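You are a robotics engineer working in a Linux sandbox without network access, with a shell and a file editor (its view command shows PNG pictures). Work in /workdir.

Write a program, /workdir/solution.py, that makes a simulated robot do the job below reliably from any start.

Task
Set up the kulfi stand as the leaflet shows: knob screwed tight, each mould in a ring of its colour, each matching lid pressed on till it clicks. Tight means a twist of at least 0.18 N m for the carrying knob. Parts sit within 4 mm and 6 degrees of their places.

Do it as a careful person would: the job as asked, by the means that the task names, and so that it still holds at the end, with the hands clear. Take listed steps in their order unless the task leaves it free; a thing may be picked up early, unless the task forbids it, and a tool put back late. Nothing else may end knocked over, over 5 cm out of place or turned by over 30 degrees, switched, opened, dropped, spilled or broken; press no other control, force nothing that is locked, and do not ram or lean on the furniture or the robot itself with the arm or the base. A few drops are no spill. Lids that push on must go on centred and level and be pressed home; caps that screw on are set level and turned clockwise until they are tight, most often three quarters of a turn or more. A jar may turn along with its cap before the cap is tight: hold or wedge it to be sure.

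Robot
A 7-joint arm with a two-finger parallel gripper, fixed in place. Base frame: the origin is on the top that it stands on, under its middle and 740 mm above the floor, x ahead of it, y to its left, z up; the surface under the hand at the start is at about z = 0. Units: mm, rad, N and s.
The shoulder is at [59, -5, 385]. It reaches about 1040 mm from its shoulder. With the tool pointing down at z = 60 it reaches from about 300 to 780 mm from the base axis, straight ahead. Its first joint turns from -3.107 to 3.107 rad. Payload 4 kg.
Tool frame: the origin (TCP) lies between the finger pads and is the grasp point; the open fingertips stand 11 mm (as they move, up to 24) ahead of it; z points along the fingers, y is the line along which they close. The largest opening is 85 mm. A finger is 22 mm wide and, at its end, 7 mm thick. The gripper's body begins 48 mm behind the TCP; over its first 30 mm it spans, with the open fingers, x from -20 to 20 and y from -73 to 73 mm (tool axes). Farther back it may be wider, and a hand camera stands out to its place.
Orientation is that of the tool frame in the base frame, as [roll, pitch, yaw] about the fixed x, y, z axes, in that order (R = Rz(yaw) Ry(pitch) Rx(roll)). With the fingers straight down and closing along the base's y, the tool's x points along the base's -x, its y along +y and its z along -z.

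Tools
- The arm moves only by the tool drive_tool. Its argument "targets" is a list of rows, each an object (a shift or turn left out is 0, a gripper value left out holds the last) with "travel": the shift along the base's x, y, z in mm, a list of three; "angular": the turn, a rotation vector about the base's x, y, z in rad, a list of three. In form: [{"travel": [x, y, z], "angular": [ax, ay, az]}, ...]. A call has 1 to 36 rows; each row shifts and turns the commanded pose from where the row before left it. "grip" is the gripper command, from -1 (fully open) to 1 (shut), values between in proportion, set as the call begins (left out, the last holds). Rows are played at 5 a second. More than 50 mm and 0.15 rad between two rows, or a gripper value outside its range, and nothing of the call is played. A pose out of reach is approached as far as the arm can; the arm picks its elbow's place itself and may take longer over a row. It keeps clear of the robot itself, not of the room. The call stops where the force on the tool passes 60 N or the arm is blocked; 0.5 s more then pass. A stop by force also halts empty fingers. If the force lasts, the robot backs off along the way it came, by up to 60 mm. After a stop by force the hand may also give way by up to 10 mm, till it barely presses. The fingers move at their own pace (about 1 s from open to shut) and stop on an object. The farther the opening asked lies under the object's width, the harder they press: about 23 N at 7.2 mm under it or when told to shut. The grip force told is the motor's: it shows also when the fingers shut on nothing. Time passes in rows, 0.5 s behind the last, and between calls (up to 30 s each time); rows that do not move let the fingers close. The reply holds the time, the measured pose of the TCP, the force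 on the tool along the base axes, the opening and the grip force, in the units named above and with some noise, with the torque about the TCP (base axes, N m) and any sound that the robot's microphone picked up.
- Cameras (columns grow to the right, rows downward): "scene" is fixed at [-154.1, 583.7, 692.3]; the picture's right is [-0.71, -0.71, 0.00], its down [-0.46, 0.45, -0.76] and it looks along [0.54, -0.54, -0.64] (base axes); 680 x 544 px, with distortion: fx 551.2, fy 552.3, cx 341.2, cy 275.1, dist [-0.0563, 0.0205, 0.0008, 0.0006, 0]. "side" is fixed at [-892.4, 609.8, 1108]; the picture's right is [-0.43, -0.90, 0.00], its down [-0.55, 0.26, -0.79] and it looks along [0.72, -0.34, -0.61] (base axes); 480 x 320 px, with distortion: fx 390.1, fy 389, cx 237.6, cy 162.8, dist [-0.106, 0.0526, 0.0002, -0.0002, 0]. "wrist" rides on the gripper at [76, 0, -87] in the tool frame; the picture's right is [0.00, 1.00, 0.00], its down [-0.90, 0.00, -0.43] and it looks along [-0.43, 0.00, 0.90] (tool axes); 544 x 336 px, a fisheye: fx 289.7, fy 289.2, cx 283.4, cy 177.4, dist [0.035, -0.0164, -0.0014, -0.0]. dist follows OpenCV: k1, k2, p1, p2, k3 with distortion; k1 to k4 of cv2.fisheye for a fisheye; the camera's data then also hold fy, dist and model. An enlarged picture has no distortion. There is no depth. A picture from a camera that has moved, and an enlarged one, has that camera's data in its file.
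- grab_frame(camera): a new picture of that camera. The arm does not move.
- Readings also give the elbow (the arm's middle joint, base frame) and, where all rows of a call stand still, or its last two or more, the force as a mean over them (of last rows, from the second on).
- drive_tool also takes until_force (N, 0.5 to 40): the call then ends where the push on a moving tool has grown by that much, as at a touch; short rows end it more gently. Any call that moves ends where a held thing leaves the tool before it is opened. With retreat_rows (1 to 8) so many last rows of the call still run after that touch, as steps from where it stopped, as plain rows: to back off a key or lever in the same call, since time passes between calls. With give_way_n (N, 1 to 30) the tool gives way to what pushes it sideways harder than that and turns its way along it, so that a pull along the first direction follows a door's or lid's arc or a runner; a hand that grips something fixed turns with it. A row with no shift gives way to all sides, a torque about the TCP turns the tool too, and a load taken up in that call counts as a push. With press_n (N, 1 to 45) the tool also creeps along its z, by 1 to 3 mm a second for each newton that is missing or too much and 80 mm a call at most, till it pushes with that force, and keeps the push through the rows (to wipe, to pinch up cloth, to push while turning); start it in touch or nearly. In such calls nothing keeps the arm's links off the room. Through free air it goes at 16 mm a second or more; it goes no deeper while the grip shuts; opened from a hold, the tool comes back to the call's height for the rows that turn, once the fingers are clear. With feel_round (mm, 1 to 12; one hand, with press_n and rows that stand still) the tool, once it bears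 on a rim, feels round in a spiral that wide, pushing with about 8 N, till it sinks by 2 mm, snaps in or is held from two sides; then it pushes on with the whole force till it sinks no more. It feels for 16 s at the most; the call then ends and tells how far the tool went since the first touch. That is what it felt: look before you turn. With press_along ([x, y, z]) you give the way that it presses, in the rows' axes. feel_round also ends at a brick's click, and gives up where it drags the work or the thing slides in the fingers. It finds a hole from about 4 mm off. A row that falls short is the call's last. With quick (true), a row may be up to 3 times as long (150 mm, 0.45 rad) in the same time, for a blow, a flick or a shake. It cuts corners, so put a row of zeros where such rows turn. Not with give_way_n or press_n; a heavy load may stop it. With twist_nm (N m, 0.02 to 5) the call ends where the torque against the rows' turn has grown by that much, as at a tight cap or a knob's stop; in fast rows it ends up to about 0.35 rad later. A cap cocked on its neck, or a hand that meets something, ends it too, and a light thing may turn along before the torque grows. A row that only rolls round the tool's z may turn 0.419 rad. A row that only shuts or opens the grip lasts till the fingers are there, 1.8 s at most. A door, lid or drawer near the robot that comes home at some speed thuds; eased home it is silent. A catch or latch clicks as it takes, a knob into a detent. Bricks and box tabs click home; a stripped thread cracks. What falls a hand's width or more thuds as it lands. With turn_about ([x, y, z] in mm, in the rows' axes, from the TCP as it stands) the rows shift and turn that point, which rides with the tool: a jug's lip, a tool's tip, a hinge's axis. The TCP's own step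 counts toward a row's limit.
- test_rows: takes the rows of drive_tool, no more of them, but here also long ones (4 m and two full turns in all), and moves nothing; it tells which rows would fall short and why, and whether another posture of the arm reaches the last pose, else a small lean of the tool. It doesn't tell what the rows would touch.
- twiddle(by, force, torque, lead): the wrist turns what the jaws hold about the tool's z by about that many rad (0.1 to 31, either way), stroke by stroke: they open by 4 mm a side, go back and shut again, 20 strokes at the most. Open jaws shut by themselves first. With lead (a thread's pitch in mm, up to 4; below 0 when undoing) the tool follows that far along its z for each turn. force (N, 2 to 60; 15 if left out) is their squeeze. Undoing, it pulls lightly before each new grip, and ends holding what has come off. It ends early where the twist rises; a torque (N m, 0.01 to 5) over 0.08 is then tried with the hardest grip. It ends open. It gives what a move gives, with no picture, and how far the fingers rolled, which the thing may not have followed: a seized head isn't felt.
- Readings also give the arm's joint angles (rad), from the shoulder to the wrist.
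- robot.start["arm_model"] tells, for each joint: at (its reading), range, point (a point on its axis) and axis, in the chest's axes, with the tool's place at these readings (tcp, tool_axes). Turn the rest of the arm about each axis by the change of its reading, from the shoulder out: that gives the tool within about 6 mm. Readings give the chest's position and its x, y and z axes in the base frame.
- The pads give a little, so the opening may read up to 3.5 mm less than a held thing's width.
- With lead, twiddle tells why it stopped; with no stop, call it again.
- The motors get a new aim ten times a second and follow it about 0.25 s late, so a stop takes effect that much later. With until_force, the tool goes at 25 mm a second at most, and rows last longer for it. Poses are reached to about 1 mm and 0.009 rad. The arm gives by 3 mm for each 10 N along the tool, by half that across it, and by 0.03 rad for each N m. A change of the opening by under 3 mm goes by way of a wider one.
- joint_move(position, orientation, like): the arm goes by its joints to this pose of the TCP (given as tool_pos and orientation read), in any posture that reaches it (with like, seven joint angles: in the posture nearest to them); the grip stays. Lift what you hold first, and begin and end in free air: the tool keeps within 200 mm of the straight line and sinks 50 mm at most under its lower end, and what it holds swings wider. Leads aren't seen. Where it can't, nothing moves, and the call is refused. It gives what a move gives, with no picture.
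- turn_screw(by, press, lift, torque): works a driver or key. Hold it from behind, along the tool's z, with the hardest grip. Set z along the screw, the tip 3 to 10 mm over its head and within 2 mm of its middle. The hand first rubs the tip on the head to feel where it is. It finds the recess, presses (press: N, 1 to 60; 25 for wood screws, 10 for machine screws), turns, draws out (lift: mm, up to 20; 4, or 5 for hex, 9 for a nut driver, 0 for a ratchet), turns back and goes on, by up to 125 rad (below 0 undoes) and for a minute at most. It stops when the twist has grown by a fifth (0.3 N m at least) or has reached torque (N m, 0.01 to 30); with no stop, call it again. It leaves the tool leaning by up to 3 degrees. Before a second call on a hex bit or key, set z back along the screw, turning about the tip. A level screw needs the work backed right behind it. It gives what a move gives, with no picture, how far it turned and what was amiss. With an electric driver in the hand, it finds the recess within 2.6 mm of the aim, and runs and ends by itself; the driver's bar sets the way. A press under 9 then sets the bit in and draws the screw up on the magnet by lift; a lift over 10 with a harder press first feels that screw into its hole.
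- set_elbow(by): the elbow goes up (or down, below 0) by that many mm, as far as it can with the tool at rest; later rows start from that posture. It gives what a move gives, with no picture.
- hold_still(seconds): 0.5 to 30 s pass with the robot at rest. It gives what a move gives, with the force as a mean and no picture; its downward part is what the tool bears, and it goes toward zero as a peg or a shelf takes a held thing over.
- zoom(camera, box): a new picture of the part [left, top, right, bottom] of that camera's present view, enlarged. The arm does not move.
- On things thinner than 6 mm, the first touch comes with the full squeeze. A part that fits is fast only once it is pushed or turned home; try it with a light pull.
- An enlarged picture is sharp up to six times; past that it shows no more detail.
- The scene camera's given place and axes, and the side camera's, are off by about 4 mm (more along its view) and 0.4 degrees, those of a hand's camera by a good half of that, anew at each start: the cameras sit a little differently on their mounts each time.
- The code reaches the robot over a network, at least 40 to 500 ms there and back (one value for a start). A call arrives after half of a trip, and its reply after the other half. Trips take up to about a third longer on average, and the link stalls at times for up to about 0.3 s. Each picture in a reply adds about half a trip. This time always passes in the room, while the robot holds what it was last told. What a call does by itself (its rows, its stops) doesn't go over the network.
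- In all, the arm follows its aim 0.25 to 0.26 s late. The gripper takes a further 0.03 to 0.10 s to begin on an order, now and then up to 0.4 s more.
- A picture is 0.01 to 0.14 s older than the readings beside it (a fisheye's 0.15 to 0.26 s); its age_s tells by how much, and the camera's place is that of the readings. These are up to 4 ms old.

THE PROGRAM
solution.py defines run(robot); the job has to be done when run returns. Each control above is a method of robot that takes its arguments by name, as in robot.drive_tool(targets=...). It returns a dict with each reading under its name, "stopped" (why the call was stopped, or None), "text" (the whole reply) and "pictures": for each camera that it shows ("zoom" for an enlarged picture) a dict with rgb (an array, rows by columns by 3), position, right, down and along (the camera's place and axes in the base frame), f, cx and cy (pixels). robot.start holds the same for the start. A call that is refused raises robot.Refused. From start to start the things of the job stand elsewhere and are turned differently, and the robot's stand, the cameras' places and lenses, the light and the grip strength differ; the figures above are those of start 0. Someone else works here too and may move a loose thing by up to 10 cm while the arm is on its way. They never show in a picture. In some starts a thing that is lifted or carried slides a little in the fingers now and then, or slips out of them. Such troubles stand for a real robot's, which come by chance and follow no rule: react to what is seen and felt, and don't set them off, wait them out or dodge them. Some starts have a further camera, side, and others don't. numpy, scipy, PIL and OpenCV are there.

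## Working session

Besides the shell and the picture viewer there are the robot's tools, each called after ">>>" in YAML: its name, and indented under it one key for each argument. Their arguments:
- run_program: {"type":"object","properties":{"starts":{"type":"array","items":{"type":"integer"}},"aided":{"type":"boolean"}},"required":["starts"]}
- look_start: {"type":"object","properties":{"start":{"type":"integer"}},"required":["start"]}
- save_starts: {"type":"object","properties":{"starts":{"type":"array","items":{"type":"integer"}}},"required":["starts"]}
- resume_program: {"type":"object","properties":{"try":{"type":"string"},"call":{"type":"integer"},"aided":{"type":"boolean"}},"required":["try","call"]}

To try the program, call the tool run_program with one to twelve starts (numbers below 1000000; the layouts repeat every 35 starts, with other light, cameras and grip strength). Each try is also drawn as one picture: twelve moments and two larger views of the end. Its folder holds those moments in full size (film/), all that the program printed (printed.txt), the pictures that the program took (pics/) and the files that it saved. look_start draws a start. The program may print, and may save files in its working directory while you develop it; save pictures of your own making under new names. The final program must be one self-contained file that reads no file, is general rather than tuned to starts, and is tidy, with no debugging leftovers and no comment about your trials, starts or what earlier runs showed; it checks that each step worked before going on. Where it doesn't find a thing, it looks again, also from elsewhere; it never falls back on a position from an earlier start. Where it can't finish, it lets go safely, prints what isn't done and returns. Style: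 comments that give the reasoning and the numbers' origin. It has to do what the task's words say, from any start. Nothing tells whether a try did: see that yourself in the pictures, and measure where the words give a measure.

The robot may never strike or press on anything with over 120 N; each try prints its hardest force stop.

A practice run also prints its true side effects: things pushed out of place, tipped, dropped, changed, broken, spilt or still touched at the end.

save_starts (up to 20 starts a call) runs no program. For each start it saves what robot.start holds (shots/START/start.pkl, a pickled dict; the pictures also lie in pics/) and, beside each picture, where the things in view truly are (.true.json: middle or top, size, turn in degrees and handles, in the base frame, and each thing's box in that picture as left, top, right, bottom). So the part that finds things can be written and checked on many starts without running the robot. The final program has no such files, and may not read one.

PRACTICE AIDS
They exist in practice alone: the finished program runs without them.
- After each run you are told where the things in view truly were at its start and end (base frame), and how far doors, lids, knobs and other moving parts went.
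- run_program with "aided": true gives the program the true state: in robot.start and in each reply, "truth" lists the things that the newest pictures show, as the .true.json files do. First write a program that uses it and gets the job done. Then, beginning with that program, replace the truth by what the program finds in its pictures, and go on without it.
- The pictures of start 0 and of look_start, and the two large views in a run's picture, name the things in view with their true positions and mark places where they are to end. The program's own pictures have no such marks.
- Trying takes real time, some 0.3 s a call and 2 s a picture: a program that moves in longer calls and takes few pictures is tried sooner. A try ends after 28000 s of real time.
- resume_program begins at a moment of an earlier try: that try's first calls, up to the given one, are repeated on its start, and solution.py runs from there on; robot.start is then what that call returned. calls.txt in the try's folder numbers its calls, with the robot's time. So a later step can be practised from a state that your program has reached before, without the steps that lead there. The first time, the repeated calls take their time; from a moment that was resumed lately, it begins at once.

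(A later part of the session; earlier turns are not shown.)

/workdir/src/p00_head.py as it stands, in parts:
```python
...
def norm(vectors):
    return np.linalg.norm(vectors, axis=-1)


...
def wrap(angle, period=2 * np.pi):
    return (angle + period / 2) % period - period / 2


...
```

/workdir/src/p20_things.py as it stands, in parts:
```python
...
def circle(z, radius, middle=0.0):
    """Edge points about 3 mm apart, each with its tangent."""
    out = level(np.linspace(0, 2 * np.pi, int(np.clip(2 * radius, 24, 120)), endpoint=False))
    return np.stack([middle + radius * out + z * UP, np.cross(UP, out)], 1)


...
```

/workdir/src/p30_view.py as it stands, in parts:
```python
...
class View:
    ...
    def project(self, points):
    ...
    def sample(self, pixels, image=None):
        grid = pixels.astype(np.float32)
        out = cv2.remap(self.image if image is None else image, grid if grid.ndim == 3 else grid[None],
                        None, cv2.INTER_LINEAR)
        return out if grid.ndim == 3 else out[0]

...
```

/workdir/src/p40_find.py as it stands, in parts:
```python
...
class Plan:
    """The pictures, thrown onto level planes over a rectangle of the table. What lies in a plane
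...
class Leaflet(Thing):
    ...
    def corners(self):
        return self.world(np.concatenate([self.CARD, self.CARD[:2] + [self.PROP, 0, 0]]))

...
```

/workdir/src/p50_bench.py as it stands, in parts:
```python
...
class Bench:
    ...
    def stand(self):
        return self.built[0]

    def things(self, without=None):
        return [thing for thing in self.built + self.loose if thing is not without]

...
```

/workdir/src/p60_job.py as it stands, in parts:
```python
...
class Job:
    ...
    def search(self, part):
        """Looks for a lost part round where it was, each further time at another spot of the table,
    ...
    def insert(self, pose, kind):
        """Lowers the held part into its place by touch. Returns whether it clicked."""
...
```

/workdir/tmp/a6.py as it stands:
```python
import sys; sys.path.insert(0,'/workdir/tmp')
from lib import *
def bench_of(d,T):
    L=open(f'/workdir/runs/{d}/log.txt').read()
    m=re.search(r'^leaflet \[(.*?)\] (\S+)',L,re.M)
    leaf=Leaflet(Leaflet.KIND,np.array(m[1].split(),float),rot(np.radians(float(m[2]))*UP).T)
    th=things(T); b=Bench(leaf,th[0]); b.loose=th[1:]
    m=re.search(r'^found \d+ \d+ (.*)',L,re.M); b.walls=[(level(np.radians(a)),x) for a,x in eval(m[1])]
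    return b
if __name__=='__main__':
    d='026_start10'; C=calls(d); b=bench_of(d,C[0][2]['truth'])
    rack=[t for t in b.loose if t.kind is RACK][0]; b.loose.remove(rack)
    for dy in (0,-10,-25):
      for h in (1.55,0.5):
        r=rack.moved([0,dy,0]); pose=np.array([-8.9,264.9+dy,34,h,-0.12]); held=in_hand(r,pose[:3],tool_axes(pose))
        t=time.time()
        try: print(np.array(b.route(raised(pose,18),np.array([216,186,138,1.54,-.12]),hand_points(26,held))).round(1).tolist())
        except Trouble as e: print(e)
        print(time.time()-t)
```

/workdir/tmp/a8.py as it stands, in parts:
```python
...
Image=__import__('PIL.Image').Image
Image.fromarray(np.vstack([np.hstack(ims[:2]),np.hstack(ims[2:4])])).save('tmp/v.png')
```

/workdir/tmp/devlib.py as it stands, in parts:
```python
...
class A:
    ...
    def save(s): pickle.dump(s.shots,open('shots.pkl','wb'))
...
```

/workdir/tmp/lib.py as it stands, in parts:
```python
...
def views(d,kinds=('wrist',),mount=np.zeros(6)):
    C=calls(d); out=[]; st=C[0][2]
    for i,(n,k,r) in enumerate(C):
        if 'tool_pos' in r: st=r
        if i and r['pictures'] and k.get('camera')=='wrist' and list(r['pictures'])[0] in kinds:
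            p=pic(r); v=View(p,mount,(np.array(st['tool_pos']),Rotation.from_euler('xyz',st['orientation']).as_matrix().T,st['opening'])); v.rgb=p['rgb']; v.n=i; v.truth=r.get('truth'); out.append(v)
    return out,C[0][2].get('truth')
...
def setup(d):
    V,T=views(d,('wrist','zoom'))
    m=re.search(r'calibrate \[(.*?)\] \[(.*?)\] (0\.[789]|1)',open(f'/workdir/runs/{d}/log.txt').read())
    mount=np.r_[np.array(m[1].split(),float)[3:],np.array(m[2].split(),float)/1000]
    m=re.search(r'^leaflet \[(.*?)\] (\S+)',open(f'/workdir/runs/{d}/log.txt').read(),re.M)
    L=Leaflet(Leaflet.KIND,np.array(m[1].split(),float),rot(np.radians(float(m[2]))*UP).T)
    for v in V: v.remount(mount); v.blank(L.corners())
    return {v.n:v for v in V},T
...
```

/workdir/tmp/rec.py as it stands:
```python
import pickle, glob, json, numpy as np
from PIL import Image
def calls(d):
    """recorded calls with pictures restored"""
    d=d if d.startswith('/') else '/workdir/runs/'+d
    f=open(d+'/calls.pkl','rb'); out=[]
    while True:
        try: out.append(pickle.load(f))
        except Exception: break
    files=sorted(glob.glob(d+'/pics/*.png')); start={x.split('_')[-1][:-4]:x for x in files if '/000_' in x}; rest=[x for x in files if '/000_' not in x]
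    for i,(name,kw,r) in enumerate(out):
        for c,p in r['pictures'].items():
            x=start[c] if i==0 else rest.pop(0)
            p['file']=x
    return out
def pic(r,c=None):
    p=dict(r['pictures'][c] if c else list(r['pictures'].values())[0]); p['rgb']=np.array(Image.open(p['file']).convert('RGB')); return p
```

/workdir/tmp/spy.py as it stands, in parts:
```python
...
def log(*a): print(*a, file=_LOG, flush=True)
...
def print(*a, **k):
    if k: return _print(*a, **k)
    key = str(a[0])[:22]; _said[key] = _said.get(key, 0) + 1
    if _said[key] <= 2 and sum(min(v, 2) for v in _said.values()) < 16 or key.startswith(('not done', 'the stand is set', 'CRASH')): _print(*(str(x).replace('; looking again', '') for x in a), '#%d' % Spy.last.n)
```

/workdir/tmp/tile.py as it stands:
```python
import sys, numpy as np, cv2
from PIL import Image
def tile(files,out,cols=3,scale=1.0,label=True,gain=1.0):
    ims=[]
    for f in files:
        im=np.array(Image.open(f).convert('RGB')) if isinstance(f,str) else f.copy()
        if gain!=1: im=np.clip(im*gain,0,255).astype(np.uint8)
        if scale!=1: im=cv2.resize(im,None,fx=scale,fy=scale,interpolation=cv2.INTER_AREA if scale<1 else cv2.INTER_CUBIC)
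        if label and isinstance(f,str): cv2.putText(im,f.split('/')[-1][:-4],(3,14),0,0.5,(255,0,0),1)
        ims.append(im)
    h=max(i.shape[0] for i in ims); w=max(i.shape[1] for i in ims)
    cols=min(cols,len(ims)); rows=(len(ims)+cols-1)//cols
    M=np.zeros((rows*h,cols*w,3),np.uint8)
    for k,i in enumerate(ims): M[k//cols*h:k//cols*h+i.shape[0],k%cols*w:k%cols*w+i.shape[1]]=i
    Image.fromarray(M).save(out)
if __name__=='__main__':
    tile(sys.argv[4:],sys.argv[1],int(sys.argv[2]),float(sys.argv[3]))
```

>>> run_program:
  starts: [4,9,6,15]

```text
start 4: the program ran to its end; ended at 121 s after 48 calls; force stops 1, the hardest at 82 N; side effects: none; picture: runs/028_start4/film.png
truly, at the start (base frame, mm): kulfi stand middle [432.0, -156.0, 44.0], turned -45.0 degrees; spacer tube middle [561.0, -208.0, 18.0], turned 72.0 degrees; ring rack middle [294.0, 25.0, 15.0], turned -43.0 degrees; kulfi mould middle [738.0, -339.0, 40.0], turned 67.0 degrees; kulfi mould middle [487.0, -16.0, 40.0], turned 26.0 degrees; kulfi mould middle [606.0, -278.0, 40.0], turned 67.0 degrees; kulfi mould middle [368.0, -409.0, 40.0], turned 126.0 degrees; kulfi mould middle [674.0, -209.0, 40.0], turned 2.0 degrees; kulfi mould middle [720.0, -142.0, 40.0], turned -139.0 degrees; carrying knob middle [383.0, 105.0, 29.0], turned 149.0 degrees; mould lid middle [324.0, -265.0, 7.0], turned 34.0 degrees; mould lid middle [487.0, -348.0, 7.0], turned -90.0 degrees; mould lid middle [637.0, -376.0, 7.0], turned -161.0 degrees; mould lid middle [549.0, -431.0, 7.0], turned 147.0 degrees; mould lid middle [518.0, -252.0, 7.0], turned 70.0 degrees; mould lid middle [800.0, -220.0, 7.0], turned 6.0 degrees
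truly, at the end (base frame, mm): kulfi stand middle [432.0, -156.0, 44.0], turned -45.0 degrees; spacer tube middle [561.0, -208.0, 18.0], turned 72.0 degrees; ring rack middle [294.0, 25.0, 15.0], turned -43.0 degrees; kulfi mould middle [738.0, -339.0, 40.0], turned 67.0 degrees; kulfi mould middle [487.0, -16.0, 40.0], turned 26.0 degrees; kulfi mould middle [606.0, -278.0, 40.0], turned 67.0 degrees; kulfi mould middle [368.0, -409.0, 40.0], turned 126.0 degrees; kulfi mould middle [674.0, -209.0, 40.0], turned 2.0 degrees; kulfi mould middle [720.0, -142.0, 40.0], turned -139.0 degrees; carrying knob middle [383.0, 105.0, 29.0], turned 149.0 degrees; mould lid middle [324.0, -265.0, 7.0], turned 34.0 degrees; mould lid middle [487.0, -348.0, 7.0], turned -90.0 degrees; mould lid middle [637.0, -376.0, 7.0], turned -161.0 degrees; mould lid middle [549.0, -431.0, 7.0], turned 147.0 degrees; mould lid middle [518.0, -252.0, 7.0], turned 70.0 degrees; mould lid middle [800.0, -220.0, 7.0], turned 6.0 degrees
[(-45, 784, 17.9, True, -439), (-45, 784, 14.8, True, 519), (44, 644, 8.3, True, -640), 'stopped in row 33: the force on the tool passed its limit at 82 N (the readings are from after the stop); the commanded pose is now the measured one']

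start 9: the program ran to its end; ended at 139 s after 50 calls; force stops 1, the hardest at 81 N; side effects: none; picture: runs/028_start9/film.png
truly, at the start (base frame, mm): kulfi stand middle [446.0, -62.0, 44.0], turned -46.0 degrees; spacer tube middle [698.0, 13.0, 18.0], turned -7.0 degrees; ring rack middle [255.0, 106.0, 15.0], turned -29.0 degrees; kulfi mould middle [546.0, -181.0, 40.0], turned 82.0 degrees; kulfi mould middle [777.0, 122.0, 40.0], turned 41.0 degrees; kulfi mould middle [622.0, -156.0, 40.0], turned -102.0 degrees; kulfi mould middle [648.0, -369.0, 40.0], turned 166.0 degrees; kulfi mould middle [795.0, -150.0, 40.0], turned 170.0 degrees; kulfi mould middle [599.0, 42.0, 40.0], turned -81.0 degrees; carrying knob middle [446.0, 157.0, 29.0], turned -46.0 degrees; mould lid middle [370.0, -224.0, 7.0], turned -158.0 degrees; mould lid middle [680.0, -101.0, 7.0], turned 119.0 degrees; mould lid middle [685.0, -214.0, 7.0], turned 38.0 degrees; mould lid middle [597.0, -244.0, 7.0], turned 153.0 degrees; mould lid middle [429.0, -391.0, 7.0], turned 167.0 degrees; mould lid middle [452.0, -273.0, 7.0], turned 84.0 degrees
truly, at the end (base frame, mm): kulfi stand middle [446.0, -62.0, 44.0], turned -46.0 degrees; spacer tube middle [698.0, 13.0, 18.0], turned -7.0 degrees; ring rack middle [255.0, 106.0, 15.0], turned -29.0 degrees; kulfi mould middle [546.0, -181.0, 40.0], turned 82.0 degrees; kulfi mould middle [777.0, 122.0, 40.0], turned 41.0 degrees; kulfi mould middle [622.0, -156.0, 40.0], turned -102.0 degrees; kulfi mould middle [648.0, -369.0, 40.0], turned 166.0 degrees; kulfi mould middle [795.0, -150.0, 40.0], turned 170.0 degrees; kulfi mould middle [599.0, 42.0, 40.0], turned -81.0 degrees; carrying knob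 middle [446.0, 157.0, 29.0], turned -46.0 degrees; mould lid middle [370.0, -224.0, 7.0], turned -158.0 degrees; mould lid middle [680.0, -101.0, 7.0], turned 119.0 degrees; mould lid middle [685.0, -214.0, 7.0], turned 38.0 degrees; mould lid middle [597.0, -244.0, 7.0], turned 153.0 degrees; mould lid middle [429.0, -391.0, 7.0], turned 167.0 degrees; mould lid middle [452.0, -273.0, 7.0], turned 84.0 degrees
[(-45, 740, 11.4, True, -480), (-45, 740, 9.0, True, 560), (44, 740, 11.5, True, -560), 'stopped in row 32: the force on the tool passed its limit at 81 N (the readings are from after the stop); the commanded pose is now the measured one']

start 6: the program ran to its end; ended at 117 s after 46 calls; force stops 1, the hardest at 78 N; side effects: none; picture: runs/028_start6/film.png
truly, at the start (base frame, mm): kulfi stand middle [391.0, -97.0, 44.0], turned 138.0 degrees; spacer tube middle [589.0, -142.0, 18.0], turned -118.0 degrees; ring rack middle [280.0, 111.0, 15.0], turned -10.0 degrees; kulfi mould middle [738.0, -197.0, 40.0], turned -19.0 degrees; kulfi mould middle [757.0, -75.0, 40.0], turned 18.0 degrees; kulfi mould middle [680.0, -46.0, 40.0], turned -137.0 degrees; kulfi mould middle [491.0, -345.0, 40.0], turned 127.0 degrees; kulfi mould middle [618.0, -83.0, 40.0], turned 139.0 degrees; kulfi mould middle [678.0, -141.0, 40.0], turned 65.0 degrees; carrying knob middle [504.0, 33.0, 29.0], turned 97.0 degrees; mould lid middle [440.0, -255.0, 7.0], turned -80.0 degrees; mould lid middle [313.0, -267.0, 7.0], turned -30.0 degrees; mould lid middle [617.0, -290.0, 7.0], turned -117.0 degrees; mould lid middle [559.0, -376.0, 7.0], turned 165.0 degrees; mould lid middle [410.0, -334.0, 7.0], turned 129.0 degrees; mould lid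 middle [535.0, -216.0, 7.0], turned -97.0 degrees
truly, at the end (base frame, mm): kulfi stand middle [391.0, -97.0, 44.0], turned 138.0 degrees; spacer tube middle [589.0, -142.0, 18.0], turned -118.0 degrees; ring rack middle [280.0, 111.0, 15.0], turned -10.0 degrees; kulfi mould middle [738.0, -197.0, 40.0], turned -19.0 degrees; kulfi mould middle [757.0, -75.0, 40.0], turned 18.0 degrees; kulfi mould middle [680.0, -46.0, 40.0], turned -137.0 degrees; kulfi mould middle [491.0, -345.0, 40.0], turned 127.0 degrees; kulfi mould middle [618.0, -83.0, 40.0], turned 139.0 degrees; kulfi mould middle [678.0, -141.0, 40.0], turned 65.0 degrees; carrying knob middle [504.0, 33.0, 29.0], turned 97.0 degrees; mould lid middle [440.0, -255.0, 7.0], turned -80.0 degrees; mould lid middle [313.0, -267.0, 7.0], turned -30.0 degrees; mould lid middle [617.0, -290.0, 7.0], turned -117.0 degrees; mould lid middle [559.0, -376.0, 7.0], turned 165.0 degrees; mould lid middle [410.0, -334.0, 7.0], turned 129.0 degrees; mould lid middle [535.0, -216.0, 7.0], turned -97.0 degrees
[(-45, 736, 17.9, True, -479), (-45, 736, 10.0, True, 540), (44, 652, 3.0, True, -620), 'stopped in row 33: the force on the tool passed its limit at 78 N (the readings are from after the stop); the commanded pose is now the measured one']

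start 15: the program ran to its end; ended at 102 s after 41 calls; force stops 0; side effects: none; picture: runs/028_start15/film.png
truly, at the start (base frame, mm): kulfi stand middle [363.0, 302.0, 44.0], turned 2.0 degrees; spacer tube middle [521.0, 536.0, 18.0], turned -82.0 degrees; ring rack middle [120.0, 287.0, 15.0], turned 9.0 degrees; kulfi mould middle [601.0, 72.0, 40.0], turned -9.0 degrees; kulfi mould middle [656.0, 374.0, 40.0], turned 11.0 degrees; kulfi mould middle [629.0, 511.0, 40.0], turned 47.0 degrees; kulfi mould middle [487.0, 464.0, 40.0], turned -39.0 degrees; kulfi mould middle [651.0, 582.0, 40.0], turned 116.0 degrees; kulfi mould middle [521.0, 589.0, 40.0], turned 79.0 degrees; carrying knob middle [398.0, 446.0, 29.0], turned 70.0 degrees; mould lid middle [264.0, 172.0, 7.0], turned 176.0 degrees; mould lid middle [588.0, 269.0, 7.0], turned -124.0 degrees; mould lid middle [682.0, 147.0, 7.0], turned 166.0 degrees; mould lid middle [506.0, 63.0, 7.0], turned 115.0 degrees; mould lid middle [511.0, 319.0, 7.0], turned -22.0 degrees; mould lid middle [518.0, 167.0, 7.0], turned 102.0 degrees
truly, at the end (base frame, mm): kulfi stand middle [363.0, 302.0, 44.0], turned 2.0 degrees; spacer tube middle [521.0, 536.0, 18.0], turned -82.0 degrees; ring rack middle [120.0, 287.0, 15.0], turned 9.0 degrees; kulfi mould middle [601.0, 72.0, 40.0], turned -9.0 degrees; kulfi mould middle [656.0, 374.0, 40.0], turned 11.0 degrees; kulfi mould middle [629.0, 511.0, 40.0], turned 47.0 degrees; kulfi mould middle [487.0, 464.0, 40.0], turned -39.0 degrees; kulfi mould middle [651.0, 582.0, 40.0], turned 116.0 degrees; kulfi mould middle [521.0, 589.0, 40.0], turned 79.0 degrees; carrying knob middle [398.0, 446.0, 29.0], turned 70.0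 degrees; mould lid middle [264.0, 172.0, 7.0], turned 176.0 degrees; mould lid middle [588.0, 269.0, 7.0], turned -124.0 degrees; mould lid middle [682.0, 147.0, 7.0], turned 166.0 degrees; mould lid middle [506.0, 63.0, 7.0], turned 115.0 degrees; mould lid middle [511.0, 319.0, 7.0], turned -22.0 degrees; mould lid middle [518.0, 167.0, 7.0], turned 102.0 degrees
[(0, 740, 5.1, True, -540), (0, 740, 15.6, True, 539)]
```

```bash
cd /workdir && for r in 4 9 6; do tail -4 runs/028_start$r/log.txt | sed -e "s/'//g" | cut -c1-260; grep "^leaflet \|^found" runs/028_start$r/log.txt; done; ls runs/028_start4/film
```

```text
#45 drive_tool {until_force: 2, n: 3, d: [49.7, 49.3, 0.0]} t 108.2 [894.0, -11.5, 189.6] F [-0.7, 0.2, -1.5] Mz 0.01 w 0.1 q [-0.   1.4  0.9  0.8  1.2 -1.3 -1.4] stopped in row 2: the force on the tool changed by as much as was asked; the commanded pose now l
#46 drive_tool {n: 3, d: [-42.6, -42.3, 0.0]} t 109.7 [852.1, -54.1, 190.0] F [0.2, 0.4, 0.0] Mz 0.02 w 0.1 q [-0.   1.3  0.9  1.   1.2 -1.4 -1.3]  
#47 drive_tool {n: 35, d: [-723.2, 774.2, 0.0]} t 119.3 [134.5, 727.7, 264.7] F [0.4, 0.1, -0.5] Mz 0.01 w 0.1 q [ 2.2  1.   0.9  1.5  0.3  0.3 -1.3] stopped in row 33: the force on the tool passed its limit at 82 N (the readings are from after the stop); the 
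#48 drive_tool {n: 3, d: [0.0, 0.0, 15.3]} t 120.7 [133.2, 727.7, 281.3] F [0.4, -0.4, -0.3] Mz 0.01 w 0.1 q [ 2.2  1.   0.9  1.4  0.3  0.4 -1.3]  {stops so far: 1, the hardest at 82 N}
leaflet [536.38  54.63   0.  ] 49.31207922643094 stand [ 431.08 -154.22    0.  ]
found 16 15 [(-45, 784), (44, 644), (134, 520)]
#47 drive_tool {until_force: 2, n: 3, d: [49.6, 49.4, 0.0]} t 125.3 [908.5, 116.0, 190.5] F [-0.4, 0.5, 0.0] Mz -0.01 w 0.0 q [-0.1  1.2 -0.   0.8 -1.2  0.8  1.7] stopped in row 2: the force on the tool changed by as much as was asked; the commanded pose now l
#48 drive_tool {n: 3, d: [-42.5, -42.4, 0.0]} t 127.0 [865.5, 74.4, 191.2] F [0.5, -1.2, 0.4] Mz -0.03 w 0.0 q [-0.2  1.2 -0.1  1.1 -1.2  0.7  1.9]  
#49 drive_tool {n: 33, d: [-669.7, 713.7, -1.2]} t 137.1 [202.8, 792.8, 267.1] F [-1.7, 0.3, 3.8] Mz 0.01 w 0.0 q [ 1.9  1.   0.6  1.2 -2.6 -0.4  1.7] stopped in row 32: the force on the tool passed its limit at 81 N (the readings are from after the stop); the
#50 drive_tool {n: 3, d: [0.0, 0.0, 12.9]} t 138.5 [204.2, 792.8, 278.4] F [0.0, -0.7, 0.0] Mz -0.03 w 0.0 q [ 1.9  1.   0.6  1.2 -2.6 -0.4  1.7]  {stops so far: 1, the hardest at 81 N}
leaflet [471.05 249.5    0.  ] 43.402931574930165 stand [445.93 -61.69   0.  ]
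found 18 15 [(-45, 740), (44, 740), (134, 520)]
#43 drive_tool {until_force: 2, n: 3, d: [49.9, 49.1, 0.0]} t 104.9 [882.4, 0.6, 189.2] F [-0.8, 0.1, -0.4] Mz 0.0 w 0.0 q [ 0.1  1.4  1.   0.9  1.1 -1.3 -1.4] stopped in row 2: the force on the tool changed by as much as was asked; the commanded pose now lies
#44 drive_tool {n: 3, d: [-42.7, -42.1, 0.0]} t 106.3 [841.0, -41.4, 189.4] F [-1.0, 0.2, 1.0] Mz 0.02 w 0.0 q [ 0.   1.3  1.   1.1  1.1 -1.4 -1.3]  
#45 drive_tool {n: 34, d: [-703.5, 766.6, 0.6]} t 115.9 [140.5, 731.4, 257.9] F [-0.4, 1.0, 0.9] Mz -0.06 w 0.0 q [ 2.1  1.   0.7  1.4  0.6  0.4 -1.6] stopped in row 33: the force on the tool passed its limit at 78 N (the readings are from after the stop); the
#46 drive_tool {n: 3, d: [0.0, 0.0, 22.1]} t 117.2 [141.4, 731.7, 281.1] F [-0.3, 1.3, 0.4] Mz 0.01 w 0.0 q [ 2.1  1.   0.7  1.4  0.6  0.4 -1.5]  {stops so far: 1, the hardest at 78 N}
leaflet [495.83 118.78   0.  ] 45.085536046847444 stand [ 392.25 -101.48    0.  ]
found 15 15 [(-45, 736), (44, 652), (134, 520)]
00_0s.png
01_11s.png
02_20s.png
03_30s.png
04_37s.png
05_47s.png
06_56s.png
07_75s.png
08_82s.png
09_98s.png
10_106s.png
11_121s.png
```

View /workdir/runs/028_start4/film.png

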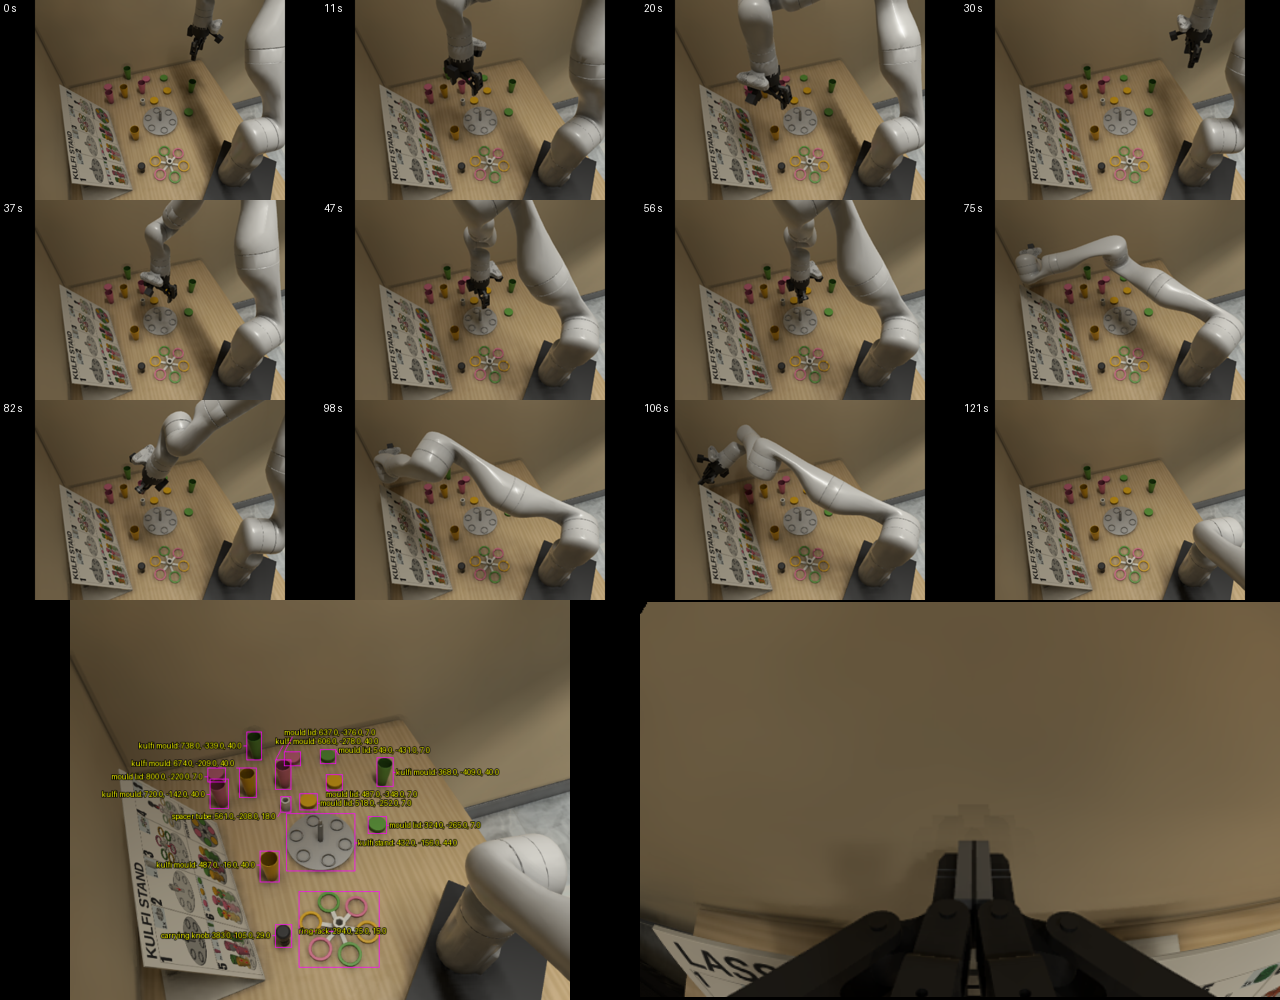

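```bash
cd /workdir && cat > tmp/a9.py <<'E'
import sys; sys.path.insert(0,'/workdir/tmp')
from a6 import *
from PIL import Image
ims=[]
for d in sys.argv[1:]:
    V,T=views(d,('wrist',)); V=V[:9]
    P=Plan(V,(-400,-1000),(1200,1000),4); tot=0; W=1e-3
    for v in V:
        px=v.project(P.points); w=(v.sample(px,v.table)*((v.eye[2])/norm(P.points-v.eye))**8)[...,None]
        tot=tot+w*v.sample(px,v.rgb.astype(np.float32))*(140/np.percentile(v.rgb,70)); W=W+w*1.0-(1e-3 if np.isscalar(W) else 0)+1e-12
    im=np.clip(tot/W,0,255).astype(np.uint8).copy()
    b=bench_of(d,T)
    def px(p): return (int((p[0]+400)/4),int((p[1]+1000)/4))
    for t in b.things(): cv2.circle(im,px(t.at),int(t.kind.radius/4),(0,255,255),1)
    for p in b.leaflet.corners(): cv2.circle(im,px(p),2,(255,0,0),-1)
    im=np.ascontiguousarray(im[::-1]); cv2.putText(im,d[4:],(5,15),0,.5,(255,255,255),1); ims.append(im[20:-20,:360])
Image.fromarray(np.vstack([np.hstack(ims[:4]),np.hstack(ims[4:8])])).save('tmp/v.png')
E
python3 tmp/a9.py 027_start1 027_start4 027_start6 027_start10 027_start15 024_start13 024_start32 024_start34
```

```text
(no output)
```

View /workdir/tmp/v.png

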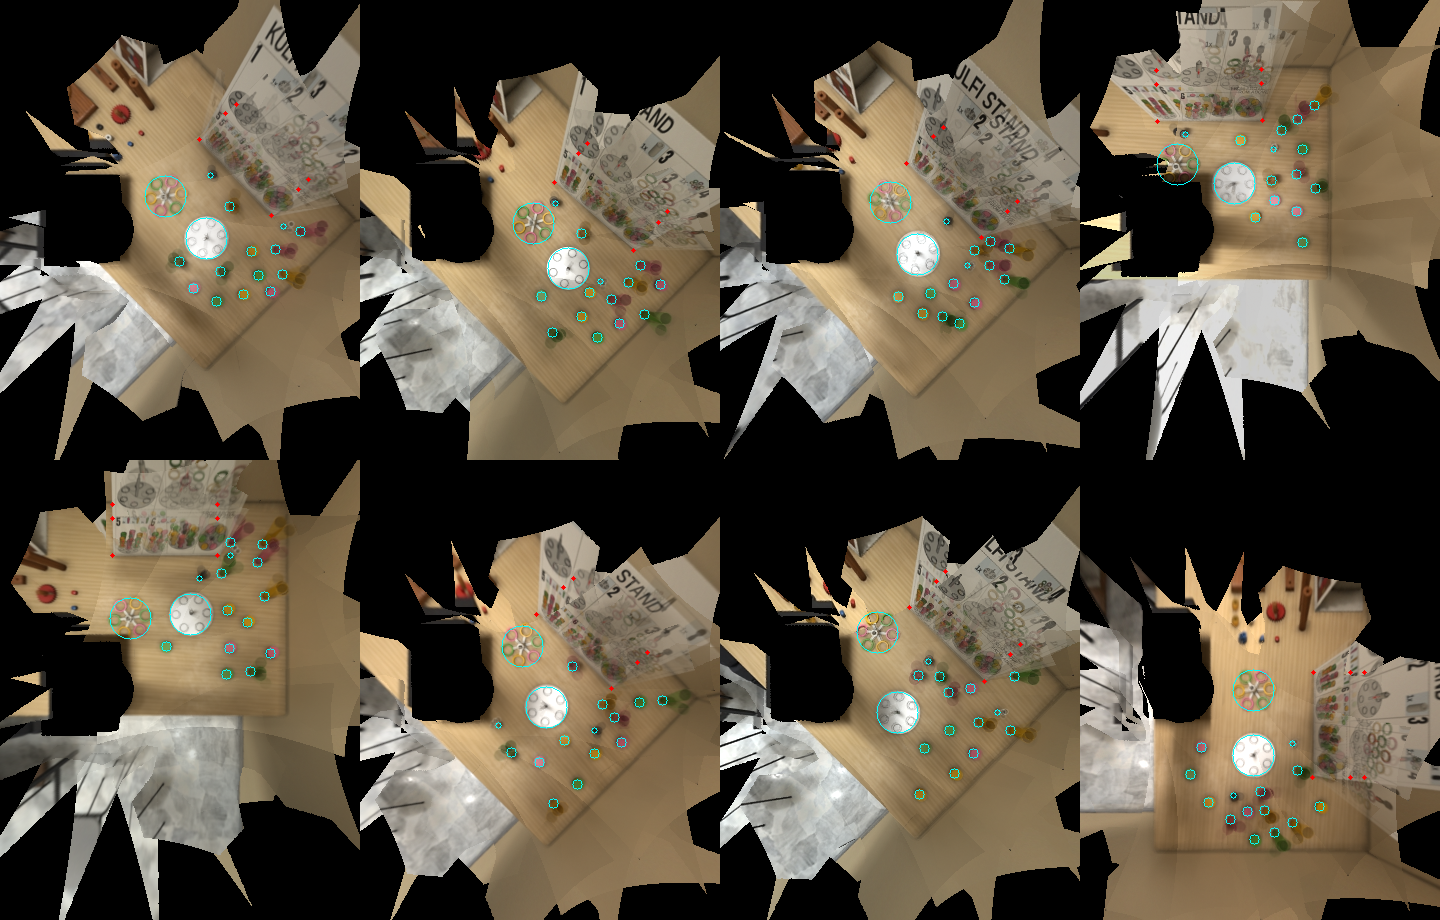

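```bash
cd /workdir && sed -n 412,480p runs/027_start15/log.txt | sed -e 's/drive_tool //' -e "s/'//g" -e "s/ stopped in row.*/ STOP/" | cut -c1-175 | grep -v recognise; python3 - <<'E'
import re,glob,numpy as np
v=[]
for f in sorted(glob.glob('/workdir/runs/02[5-7]_*/log.txt')):
    L=open(f).read()
    for m in re.finditer(r'((?:   peck at \S+\n(?:#.*\n)*)*)   inserted (\S+) \n(?:#.*\n|   stand.*\n)*   fitted \w+ mould \[(.*?)\] \[(.*?)\] (\S+).*\n.*?centre.: \[(.*?)\].*?tilt.: (\d+)',L):
        v.append((f.split('/')[3][4:],[float(x) for x in re.findall(r'peck at (\S+)',m[1])],float(m[2]),float(m[3].split()[2]),float(m[5]),m[6].split(',')[2],m[7]))
print(len(v)); print(sorted(x[2] for x in v if not x[1]))
print('dz',np.quantile([x[3] for x in v],[0,.1,.5,.9,1]),'share',np.quantile([x[4] for x in v],[0,.05,.1,.5]))
for x in v:
    if x[1] or x[6]!='0': print(x)
E
```

```text
   seen yellow mould [651.45 582.6    0.  ] shift 1.3 err [0.4, 0.6, 0.0]
#240 {until_force: 6, n: 4, d: [0.0, 1.8, -31.1]} t 482.4 [648.5, 580.5, 107.7] F [0.3, 0.0, -0.1] Mz 0.02 w 58.0 q [ 0.7  1.3 -0.1  0.7  0.1  0.7 -0.1]  
#241 {until_force: 6, n: 1, d: [0.4, -0.4, -23.9]} t 484.1 [648.5, 581.0, 83.1] F [0.7, 0.3, 0.7] Mz 0.04 w 57.5 q [ 0.8  1.3 -0.1  0.7  0.1  0.6 -0.1]  
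#242 {grip: 1.0, n: 1, d: [0.0, 0.0, 0.0]} t 486.0 [648.4, 580.9, 83.5] F [0.2, 0.6, 0.4] Mz 0.0 w 38.6 q [ 0.8  1.3 -0.1  0.7  0.1  0.6 -0.1]  
#243 {n: 3, d: [0.0, 0.0, 18.0]} t 487.4 [648.9, 580.2, 101.7] F [-1.1, 0.2, 0.3] Mz 0.04 w 38.6 q [ 0.7  1.3 -0.1  0.8  0.1  0.7 -0.1]  
place yellow mould [391.82 356.36   7.  ] merit 4.3 [389.68 358.96  90.5   -0.88   0.48]
#244 {n: 16, d: [-259.2, -221.2, 85.8]} t 491.6 [390.7, 359.6, 188.2] F [0.2, -0.3, -1.1] Mz 0.02 w 38.6 q [ 1.5  0.9  0.8  1.6 -0.2  1.  -1.7]  
#245 zoom {camera: wrist, box: [212, 62, 468, 314]} 
   held yellow mould moved [1.13 0.17 0.57] axis [-0.03 -0.01 -0.01] 0.97 err [0.8, -1.1, -0.3]
   stand [362.74 302.56   0.  ] 2.0 0.70 truth [-0.3, 0.6, -0.5, -0.0]
#246 {until_force: 6, n: 6, d: [0.1, -0.7, -52.6]} t 495.9 [391.3, 358.3, 135.4] F [-0.1, -0.5, 0.3] Mz -0.04 w 38.6 q [ 1.5  1.   0.7  1.6 -0.2  0.9 -1.7]  
#247 {n: 1, d: [-0.3, 0.4, 0.1]} t 496.9 [390.2, 359.3, 135.3] F [0.3, -0.7, -0.1] Mz -0.02 w 38.6 q [ 1.5  1.   0.7  1.6 -0.2  0.9 -1.7]  
#248 {n: 1, d: [0.4, -0.3, 0.2]} t 497.9 [390.2, 359.2, 135.3] F [0.1, 0.0, -0.4] Mz 0.02 w 38.6 q [ 1.5  1.   0.7  1.6 -0.2  0.9 -1.7]  
#249 {n: 1, d: [0.4, -0.2, 0.2]} t 498.9 [390.2, 359.2, 135.3] F [0.0, -0.3, -0.6] Mz -0.02 w 38.6 q [ 1.5  1.   0.7  1.6 -0.2  0.9 -1.7]  
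#250 {n: 1, d: [0.5, -0.2, 0.2]} t 500.0 [391.2, 359.2, 135.3] F [-0.5, -0.5, -0.8] Mz -0.01 w 38.6 q [ 1.5  1.   0.7  1.6 -0.2  0.9 -1.7]  
#251 {until_force: 4, n: 3, d: [0.0, 0.0, -50.7]} t 502.9 [390.7, 358.2, 93.4] F [-2.5, 0.1, 1.4] Mz -0.01 w 38.6 q [ 1.5  1.   0.7  1.6 -0.2  0.8 -1.7] STOP
   peck at 2.8
#252 {n: 1, d: [0.0, 0.0, 5.0]} t 503.9 [391.2, 358.9, 98.0] F [-0.9, -0.2, 0.1] Mz 0.0 w 38.6 q [ 1.5  1.   0.7  1.6 -0.2  0.8 -1.7]  
#253 {n: 1, d: [1.6, -0.0, 0.0]} t 504.9 [391.4, 358.8, 97.4] F [-4.1, -1.2, 1.8] Mz 0.02 w 38.6 q [ 1.5  1.   0.7  1.6 -0.2  0.8 -1.7]  
#254 {n: 1, d: [1.7, 0.1, 0.4]} t 505.9 [391.6, 358.8, 97.5] F [-4.5, 0.0, -1.0] Mz 0.02 w 38.6 q [ 1.5  1.   0.7  1.6 -0.2  0.8 -1.7]  
#255 {n: 1, d: [1.9, 0.1, 0.4]} t 506.9 [393.3, 358.5, 98.0] F [-7.3, -0.2, 1.7] Mz -0.04 w 38.6 q [ 1.5  1.   0.7  1.6 -0.2  0.8 -1.7]  
#256 {n: 1, d: [0.8, 0.4, 0.0]} t 507.9 [393.4, 358.6, 98.0] F [-7.8, -1.5, 2.1] Mz -0.01 w 38.6 q [ 1.5  1.   0.7  1.6 -0.2  0.8 -1.7]  
#257 {n: 1, d: [0.7, 0.5, -0.0]} t 508.9 [394.6, 359.1, 98.5] F [-6.9, -2.3, 0.9] Mz -0.01 w 38.6 q [ 1.5  1.   0.7  1.6 -0.2  0.8 -1.7]  
#258 {until_force: 4, n: 1, d: [0.0, 0.0, -13.9]} t 510.4 [394.3, 359.2, 93.8] F [-0.5, -2.0, 0.6] Mz -0.01 w 38.6 q [ 1.5  1.1  0.7  1.6 -0.2  0.8 -1.7] STOP
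   peck at 3.2
#259 {n: 1, d: [0.0, 0.0, 5.0]} t 511.4 [394.4, 358.9, 99.0] F [-0.8, 0.7, -0.1] Mz 0.03 w 38.6 q [ 1.5  1.   0.7  1.6 -0.2  0.8 -1.7]  
#260 {n: 1, d: [-3.5, 0.4, -0.0]} t 512.4 [390.8, 359.2, 99.1] F [1.7, 0.4, 0.3] Mz 0.01 w 38.6 q [ 1.5  1.   0.7  1.6 -0.2  0.8 -1.7]  
#261 {n: 1, d: [-1.2, 0.1, -0.1]} t 513.4 [390.7, 359.1, 99.1] F [1.8, -0.5, -0.6] Mz -0.03 w 38.6 q [ 1.5  1.   0.7  1.6 -0.2  0.8 -1.7]  
#262 {n: 1, d: [-1.2, 0.1, -0.1]} t 514.4 [390.4, 359.1, 99.1] F [4.9, -0.2, -0.1] Mz 0.02 w 38.6 q [ 1.5  1.   0.7  1.6 -0.2  0.8 -1.7]  
#263 {n: 1, d: [-1.2, 0.2, -0.1]} t 515.4 [390.1, 359.2, 98.8] F [6.1, -1.1, 0.9] Mz -0.01 w 38.6 q [ 1.5  1.   0.7  1.6 -0.2  0.8 -1.7]  
#264 {n: 1, d: [-1.2, 0.1, 0.1]} t 516.4 [389.3, 359.4, 99.2] F [5.9, -0.1, 0.1] Mz -0.04 w 38.6 q [ 1.5  1.   0.7  1.6 -0.2  0.8 -1.7]  
#265 {until_force: 4, n: 1, d: [0.0, 0.0, -14.6]} t 517.9 [389.2, 359.5, 94.3] F [4.0, -0.9, -0.9] Mz -0.02 w 38.6 q [ 1.5  1.1  0.7  1.6 -0.2  0.8 -1.7] STOP
   peck at 3.7
#266 {n: 1, d: [0.0, 0.0, 5.0]} t 518.9 [387.3, 359.8, 98.7] F [2.6, -0.5, -0.6] Mz -0.01 w 38.6 q [ 1.5  1.   0.7  1.6 -0.2  0.8 -1.7]  
#267 {n: 1, d: [3.5, 1.2, -0.0]} t 519.9 [388.2, 361.0, 98.4] F [-0.4, 0.2, 1.0] Mz -0.01 w 38.6 q [ 1.5  1.   0.7  1.6 -0.2  0.8 -1.7]  
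#268 {n: 1, d: [3.4, 0.4, 0.2]} t 520.9 [391.7, 361.3, 99.4] F [-0.8, -0.8, -0.1] Mz 0.01 w 38.6 q [ 1.5  1.   0.7  1.6 -0.2  0.8 -1.7]  
#269 {n: 1, d: [1.1, 0.3, -0.5]} t 522.0 [391.9, 361.1, 98.9] F [-4.1, -1.5, 2.1] Mz 0.02 w 38.6 q [ 1.5  1.   0.7  1.6 -0.2  0.8 -1.7]  
#270 {n: 1, d: [1.3, 0.6, -0.2]} t 523.0 [392.1, 361.1, 98.8] F [-5.9, -1.4, 2.0] Mz -0.01 w 38.6 q [ 1.5  1.   0.7  1.6 -0.2  0.8 -1.7]  
#271 {n: 1, d: [1.3, 0.6, -0.1]} t 524.0 [392.4, 361.3, 98.6] F [-7.5, -3.9, 3.5] Mz -0.02 w 38.6 q [ 1.5  1.   0.7  1.6 -0.2  0.9 -1.7]  
#272 {until_force: 4, n: 1, d: [0.0, 0.0, -14.0]} t 525.4 [392.3, 361.5, 94.1] F [0.5, -0.6, 1.3] Mz 0.03 w 38.6 q [ 1.5  1.1  0.7  1.6 -0.2  0.8 -1.7] STOP
   peck at 3.5
#273 {n: 1, d: [0.0, 0.0, 5.0]} t 526.4 [392.3, 361.2, 99.4] F [0.3, 0.1, 0.7] Mz 0.03 w 38.6 q [ 1.5  1.   0.7  1.6 -0.2  0.9 -1.7]  
#274 {n: 1, d: [-0.3, -2.2, -0.0]} t 527.4 [392.3, 359.6, 99.6] F [-0.8, 1.2, 0.0] Mz -0.01 w 38.6 q [ 1.5  1.   0.7  1.6 -0.2  0.9 -1.7]  
#275 {n: 1, d: [-0.3, -1.0, -0.2]} t 528.4 [391.1, 358.8, 98.7] F [0.4, 0.2, 0.3] Mz 0.01 w 38.6 q [ 1.5  1.   0.7  1.6 -0.2  0.8 -1.7]  
#276 {n: 1, d: [0.5, -0.4, 0.5]} t 529.4 [391.8, 358.7, 98.7] F [0.0, 0.7, 0.0] Mz -0.01 w 38.6 q [ 1.5  1.   0.7  1.6 -0.2  0.8 -1.7]  
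#277 {n: 1, d: [0.1, -0.5, 0.5]} t 530.4 [391.4, 358.4, 99.3] F [-0.3, 1.5, -1.4] Mz -0.01 w 38.6 q [ 1.5  1.   0.7  1.6 -0.2  0.8 -1.7]  
#278 {until_force: 4, n: 1, d: [0.0, 0.0, -14.7]} t 531.9 [391.3, 358.6, 93.8] F [-0.4, 2.8, 0.2] Mz 0.0 w 38.6 q [ 1.5  1.   0.7  1.6 -0.2  0.8 -1.7] STOP
   peck at 3.2
#279 {n: 1, d: [0.0, 0.0, 5.0]} t 532.9 [391.8, 358.0, 98.5] F [-0.9, 2.5, -1.0] Mz -0.01 w 38.6 q [ 1.5  1.   0.7  1.6 -0.2  0.8 -1.7]  
#280 {n: 1, d: [0.2, 2.8, -0.0]} t 534.1 [392.2, 358.6, 99.4] F [0.3, 0.6, -0.2] Mz -0.01 w 38.6 q [ 1.5  1.   0.7  1.6 -0.2  0.9 -1.7]  
#281 {n: 1, d: [-0.1, 2.8, -0.7]} t 535.1 [392.3, 362.4, 99.5] F [0.5, -0.1, -0.3] Mz -0.01 w 38.6 q [ 1.5  1.   0.7  1.6 -0.2  0.9 -1.7]  
#282 {until_force: 4, n: 1, d: [0.0, 0.0, -14.9]} t 536.4 [391.8, 361.7, 94.0] F [-0.2, -1.2, 0.9] Mz 0.02 w 38.6 q [ 1.5  1.1  0.7  1.6 -0.2  0.9 -1.7] STOP
   peck at 3.4
#283 {n: 1, d: [0.0, 0.0, 5.0]} t 537.5 [392.6, 362.2, 98.6] F [0.0, -2.1, 0.5] Mz -0.02 w 38.6 q [ 1.5  1.1  0.7  1.5 -0.2  0.9 -1.7]  
#284 {n: 1, d: [1.4, -2.6, -0.0]} t 538.5 [393.6, 360.7, 98.4] F [-1.4, -0.5, -0.3] Mz -0.01 w 38.6 q [ 1.4  1.   0.7  1.6 -0.2  0.9 -1.7]  
#285 {n: 1, d: [0.7, -1.8, 0.1]} t 539.5 [393.7, 359.3, 98.5] F [-2.1, 2.0, 0.6] Mz 0.01 w 38.6 q [ 1.4  1.   0.7  1.6 -0.2  0.9 -1.7]  
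#286 {n: 1, d: [0.8, -1.0, 0.0]} t 540.5 [393.7, 358.9, 98.6] F [-3.0, 2.7, -0.6] Mz 0.02 w 38.6 q [ 1.4  1.   0.7  1.6 -0.2  0.8 -1.7]  
#287 {n: 1, d: [0.8, -0.8, -0.0]} t 541.5 [393.8, 358.8, 98.7] F [-3.8, 2.7, 1.0] Mz 0.01 w 38.6 q [ 1.4  1.   0.7  1.6 -0.2  0.8 -1.7]  
#288 {n: 1, d: [0.9, -0.8, -0.1]} t 542.5 [394.5, 358.4, 99.0] F [-4.3, 3.7, 0.8] Mz -0.03 w 38.6 q [ 1.4  1.   0.7  1.6 -0.2  0.8 -1.7]  
#289 {until_force: 4, n: 1, d: [0.0, 0.0, -14.4]} t 544.0 [393.8, 358.8, 93.4] F [-1.5, -0.1, 1.1] Mz -0.02 w 38.6 q [ 1.4  1.1  0.7  1.6 -0.2  0.8 -1.7] STOP
   inserted 2.9 
#290 {grip: -0.12941176470588234, n: 1, d: [0.0, 0.0, 0.0]} t 545.7 [393.8, 358.9, 93.4] F [0.6, 0.1, 0.3] Mz 0.01 w 48.4 q [ 1.4  1.1  0.7  1.6 -0.2  0.8 -1.7]  
#291 {n: 5, d: [0.0, 0.0, 68.6]} t 547.5 [394.6, 360.4, 162.6] F [0.1, -0.6, 0.8] Mz -0.01 w 48.4 q [ 1.5  0.9  0.7  1.6 -0.2  0.9 -1.7]  
#292 zoom {camera: wrist, box: [236, 47, 491, 323]} 
   stand [362.94 303.93   0.  ] 1.4 0.62 truth [-0.1, 0.9, -0.5, -0.6]
   fitted yellow mould [ 0.04 -0.06 -1.05] [0.01 0.01] 0.41 err [0.9, -0.1, -4.1]
   done yellow mould clicked False truth ([0.9, -0.1, -4.1], {centre: [392.0, 358.0, 50.0], yaw: 23.0, tilt: 5, foot_top_z: [8.0, 93.0]})
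   fitted yellow mould [ 0.09 -0.01  0.01] [0.01 0.02] 0.64 err [1.6, -0.1, -3.0]
#293 {grip: -0.5058823529411764, n: 1, d: [0.0, 0.0, 0.0]} t 549.8 [394.6, 360.3, 162.4] F [0.0, 0.0, 0.6] Mz 0.0 w 64.4 q [ 1.5  0.9  0.7  1.6 -0.2  0.9 -1.7]  
55
[-0.8, -0.4, -0.3, -0.3, -0.3, -0.3, -0.2, -0.2, -0.2, -0.2, -0.2, -0.2, -0.1, -0.1, -0.1, -0.1, -0.1, -0.1, -0.1, -0.0, 0.0, -0.0, -0.0, 0.0, -0.0, 0.1, 0.1, 0.1, 0.1, 0.1, 0.1, 0.1, 0.2, 0.2, 0.2, 0.2, 0.3, 0.3, 0.3, 0.4, 0.7, 1.5, 1.6, 2.1, 2.6]
dz [-3.13  -1.454 -0.45   0.24   1.04 ] share [0.41  0.62  0.648 0.8  ]
('start5', [10.9, 8.4, 8.8], 1.5, 1.04, 0.81, ' 47.0', '0')
('start5', [2.9], -0.0, -0.34, 0.85, ' 47.0', '0')
('start5', [8.5, 5.7], 1.3, -3.13, 0.76, ' 47.0', '0')
('start5', [3.5, 3.2], 2.6, -1.81, 0.77, ' 47.0', '1')
('start5', [8.5, 6.7], 0.9, -1.65, 0.76, ' 47.0', '0')
('start5', [], 1.6, -1.79, 0.78, ' 47.0', '2')
('start10', [13.4], 0.6, -1.11, 0.68, ' 47.0', '0')
('start10', [11.7], -0.0, -1.35, 0.8, ' 47.0', '0')
('start10', [12.2, 10.7, 12.2], 0.3, -0.67, 0.74, ' 47.0', '0')
('start11', [5.1, 5.3], 2.3, 0.02, 1.0, ' 47.0', '0')
('start15', [2.8, 3.2, 3.7, 3.5, 3.2, 3.4], 2.9, -1.05, 0.41, ' 50.0', '5')
```

```bash
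cd /workdir && python3 - <<'E'
import sys; sys.path.insert(0,'/workdir/tmp')
from lib import *
import os
for d in sorted(glob.glob('runs/02[4-7]_*')):
    d=os.path.basename(d); C=calls(d); out=[]; last=None
    for i,c in enumerate(C):
        T=c[2].get('truth') or []
        s=[t for t in T if t['name']=='kulfi stand']; r=[t for t in T if t['name']=='ring rack']; k=[t for t in T if t['name']=='carrying knob']
        if s and r and norm(np.subtract(s[0]['centre'],r[0]['centre'])[:2])<6:
            x=(int(s[0]['yaw']),int(wrap(r[0]['yaw']-s[0]['yaw'],60)),int(r[0]['centre'][2]), int(k[0]['centre'][2]) if k else 0)
            key=x[:3]+(x[3]>90,x[3]==101)
            if key!=last and (k or last is None): out.append(f'#{i}:{x[0]},{x[1]:+d}'+(' held' if x[2]>60 else '')+(' T' if x[3]==101 else ' k' if x[3]>90 else '')); last=key
    L=open(f'runs/{d}/log.txt').read(); m=re.search(r'play (.*?) \(\[',L)
    best=max((tuple(map(float,x.split())) for x in m[1].split('|')[:-1]),key=lambda x:x[2]) if m else None
    if out: print(d,' '.join(out[:9]),'| est',best and round(best[1]-best[0],1))
E
```

```text
024_start0 #52:-45,-2 held #54:-45,-3 held #55:-45,-3 held #56:-45,-3 #67:-45,-3 k #127:-46,-3 k #133:-46,-3 T #158:-47,-3 T #177:-45,-3 T | est None
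024_start10 #62:-1,-9 held #66:-1,-8 held #68:-1,-8 held #69:-1,-8 held #71:-1,-8 held #73:-1,-8 held #74:-1,-8 held #76:-1,-8 held #77:-1,-8 held | est None
024_start13 #55:-35,-2 held #57:-35,+0 held #59:-35,+0 held #60:-35,+0 held #63:-35,+0 #74:-35,+0 k #140:-35,+0 T #247:-34,-1 T | est None
024_start16 #60:-44,+1 held #62:-44,+0 held #64:-44,+0 held #65:-44,+0 held #66:-44,+0 held #67:-44,+0 held #68:-44,+0 #80:-44,+0 k #89:-43,-1 k | est None
024_start32 #54:-35,-3 held #56:-35,+0 held #57:-35,+0 held #58:-35,+0 held #61:-35,+0 held #62:-35,+0 #63:-35,+1 #74:-35,+1 k #78:-34,+0 k | est None
024_start34 #90:-91,+2 held #92:-91,+2 held #95:-91,+2 held #96:-91,+2 held #97:-91,+2 held #98:-91,+2 held #99:-91,-1 #111:-91,-1 k #173:-91,-1 T | est None
025_start0 #64:-45,+0 held #66:-45,+0 held #67:-45,+0 #79:-45,+0 k #144:-45,+0 T | est 0.3
025_start14 #55:-39,+0 held #57:-39,+0 held #58:-39,+0 | est None
025_start32 #58:-35,+0 held #60:-35,+1 held #61:-35,+1 held #62:-35,+1 held #64:-35,+1 held #66:-35,+1 #78:-35,+1 k | est None
026_start10 #57:-1,-9 held #60:-1,-9 held #61:-1,-9 held #62:-1,-9 held #63:-1,-9 held #64:-1,-10 held #66:-1,-9 held #67:-1,-9 held #69:-1,-9 held | est None
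026_start5 #54:-45,+1 held #56:-45,+0 held #57:-45,+0 #69:-45,+0 k #81:-46,-1 k #125:-48,-1 k #126:-49,+0 k #130:-51,-1 k #137:-51,-1 T | est 3.0
027_start1 #52:-46,+0 held #54:-46,+0 held #55:-46,+0 held #57:-46,+0 held #58:-46,+0 held #59:-46,+0 held #60:-46,+0 #72:-46,+0 k #128:-48,+0 k | est 0.0
027_start10 #55:-1,+0 held #57:-1,+0 held #58:-1,-1 held #59:-1,+0 held #60:-1,+0 held #61:-1,-1 held #62:-1,+0 held #63:-1,+0 #64:-1,-1 | est -1.0
027_start11 #53:-47,-1 held #55:-47,-1 held #57:-47,+0 #69:-47,+0 k #138:-50,+1 T | est -0.1
027_start15 #54:2,+2 held #56:2,+3 held #57:2,+3 held #62:2,+3 #74:2,+3 k #79:2,+2 k #139:2,+2 T #257:1,+2 T #266:2,+2 T | est 2.2
027_start4 #52:-45,+0 held #54:-45,+0 held #55:-45,+0 held #56:-45,+0 #67:-45,+0 k #76:-44,-1 k #81:-45,+0 k #132:-45,+0 T | est -0.4
027_start6 #50:138,+0 held #52:138,+1 held #53:138,+1 held #54:138,+1 held #57:138,+1 #68:138,+1 k #128:138,+1 T | est 0.1
027_start7 #57:-45,+0 held #59:-45,+1 held #60:-45,+1 held #61:-45,+1 #73:-45,+1 k #139:-45,+0 T | est 0.1
027_start9 #56:-46,+0 held #58:-46,+0 held #59:-46,+0 held #61:-46,+0 held #62:-46,+0 held #63:-46,+0 #75:-46,+0 k #140:-46,+0 T | est -0.2
```

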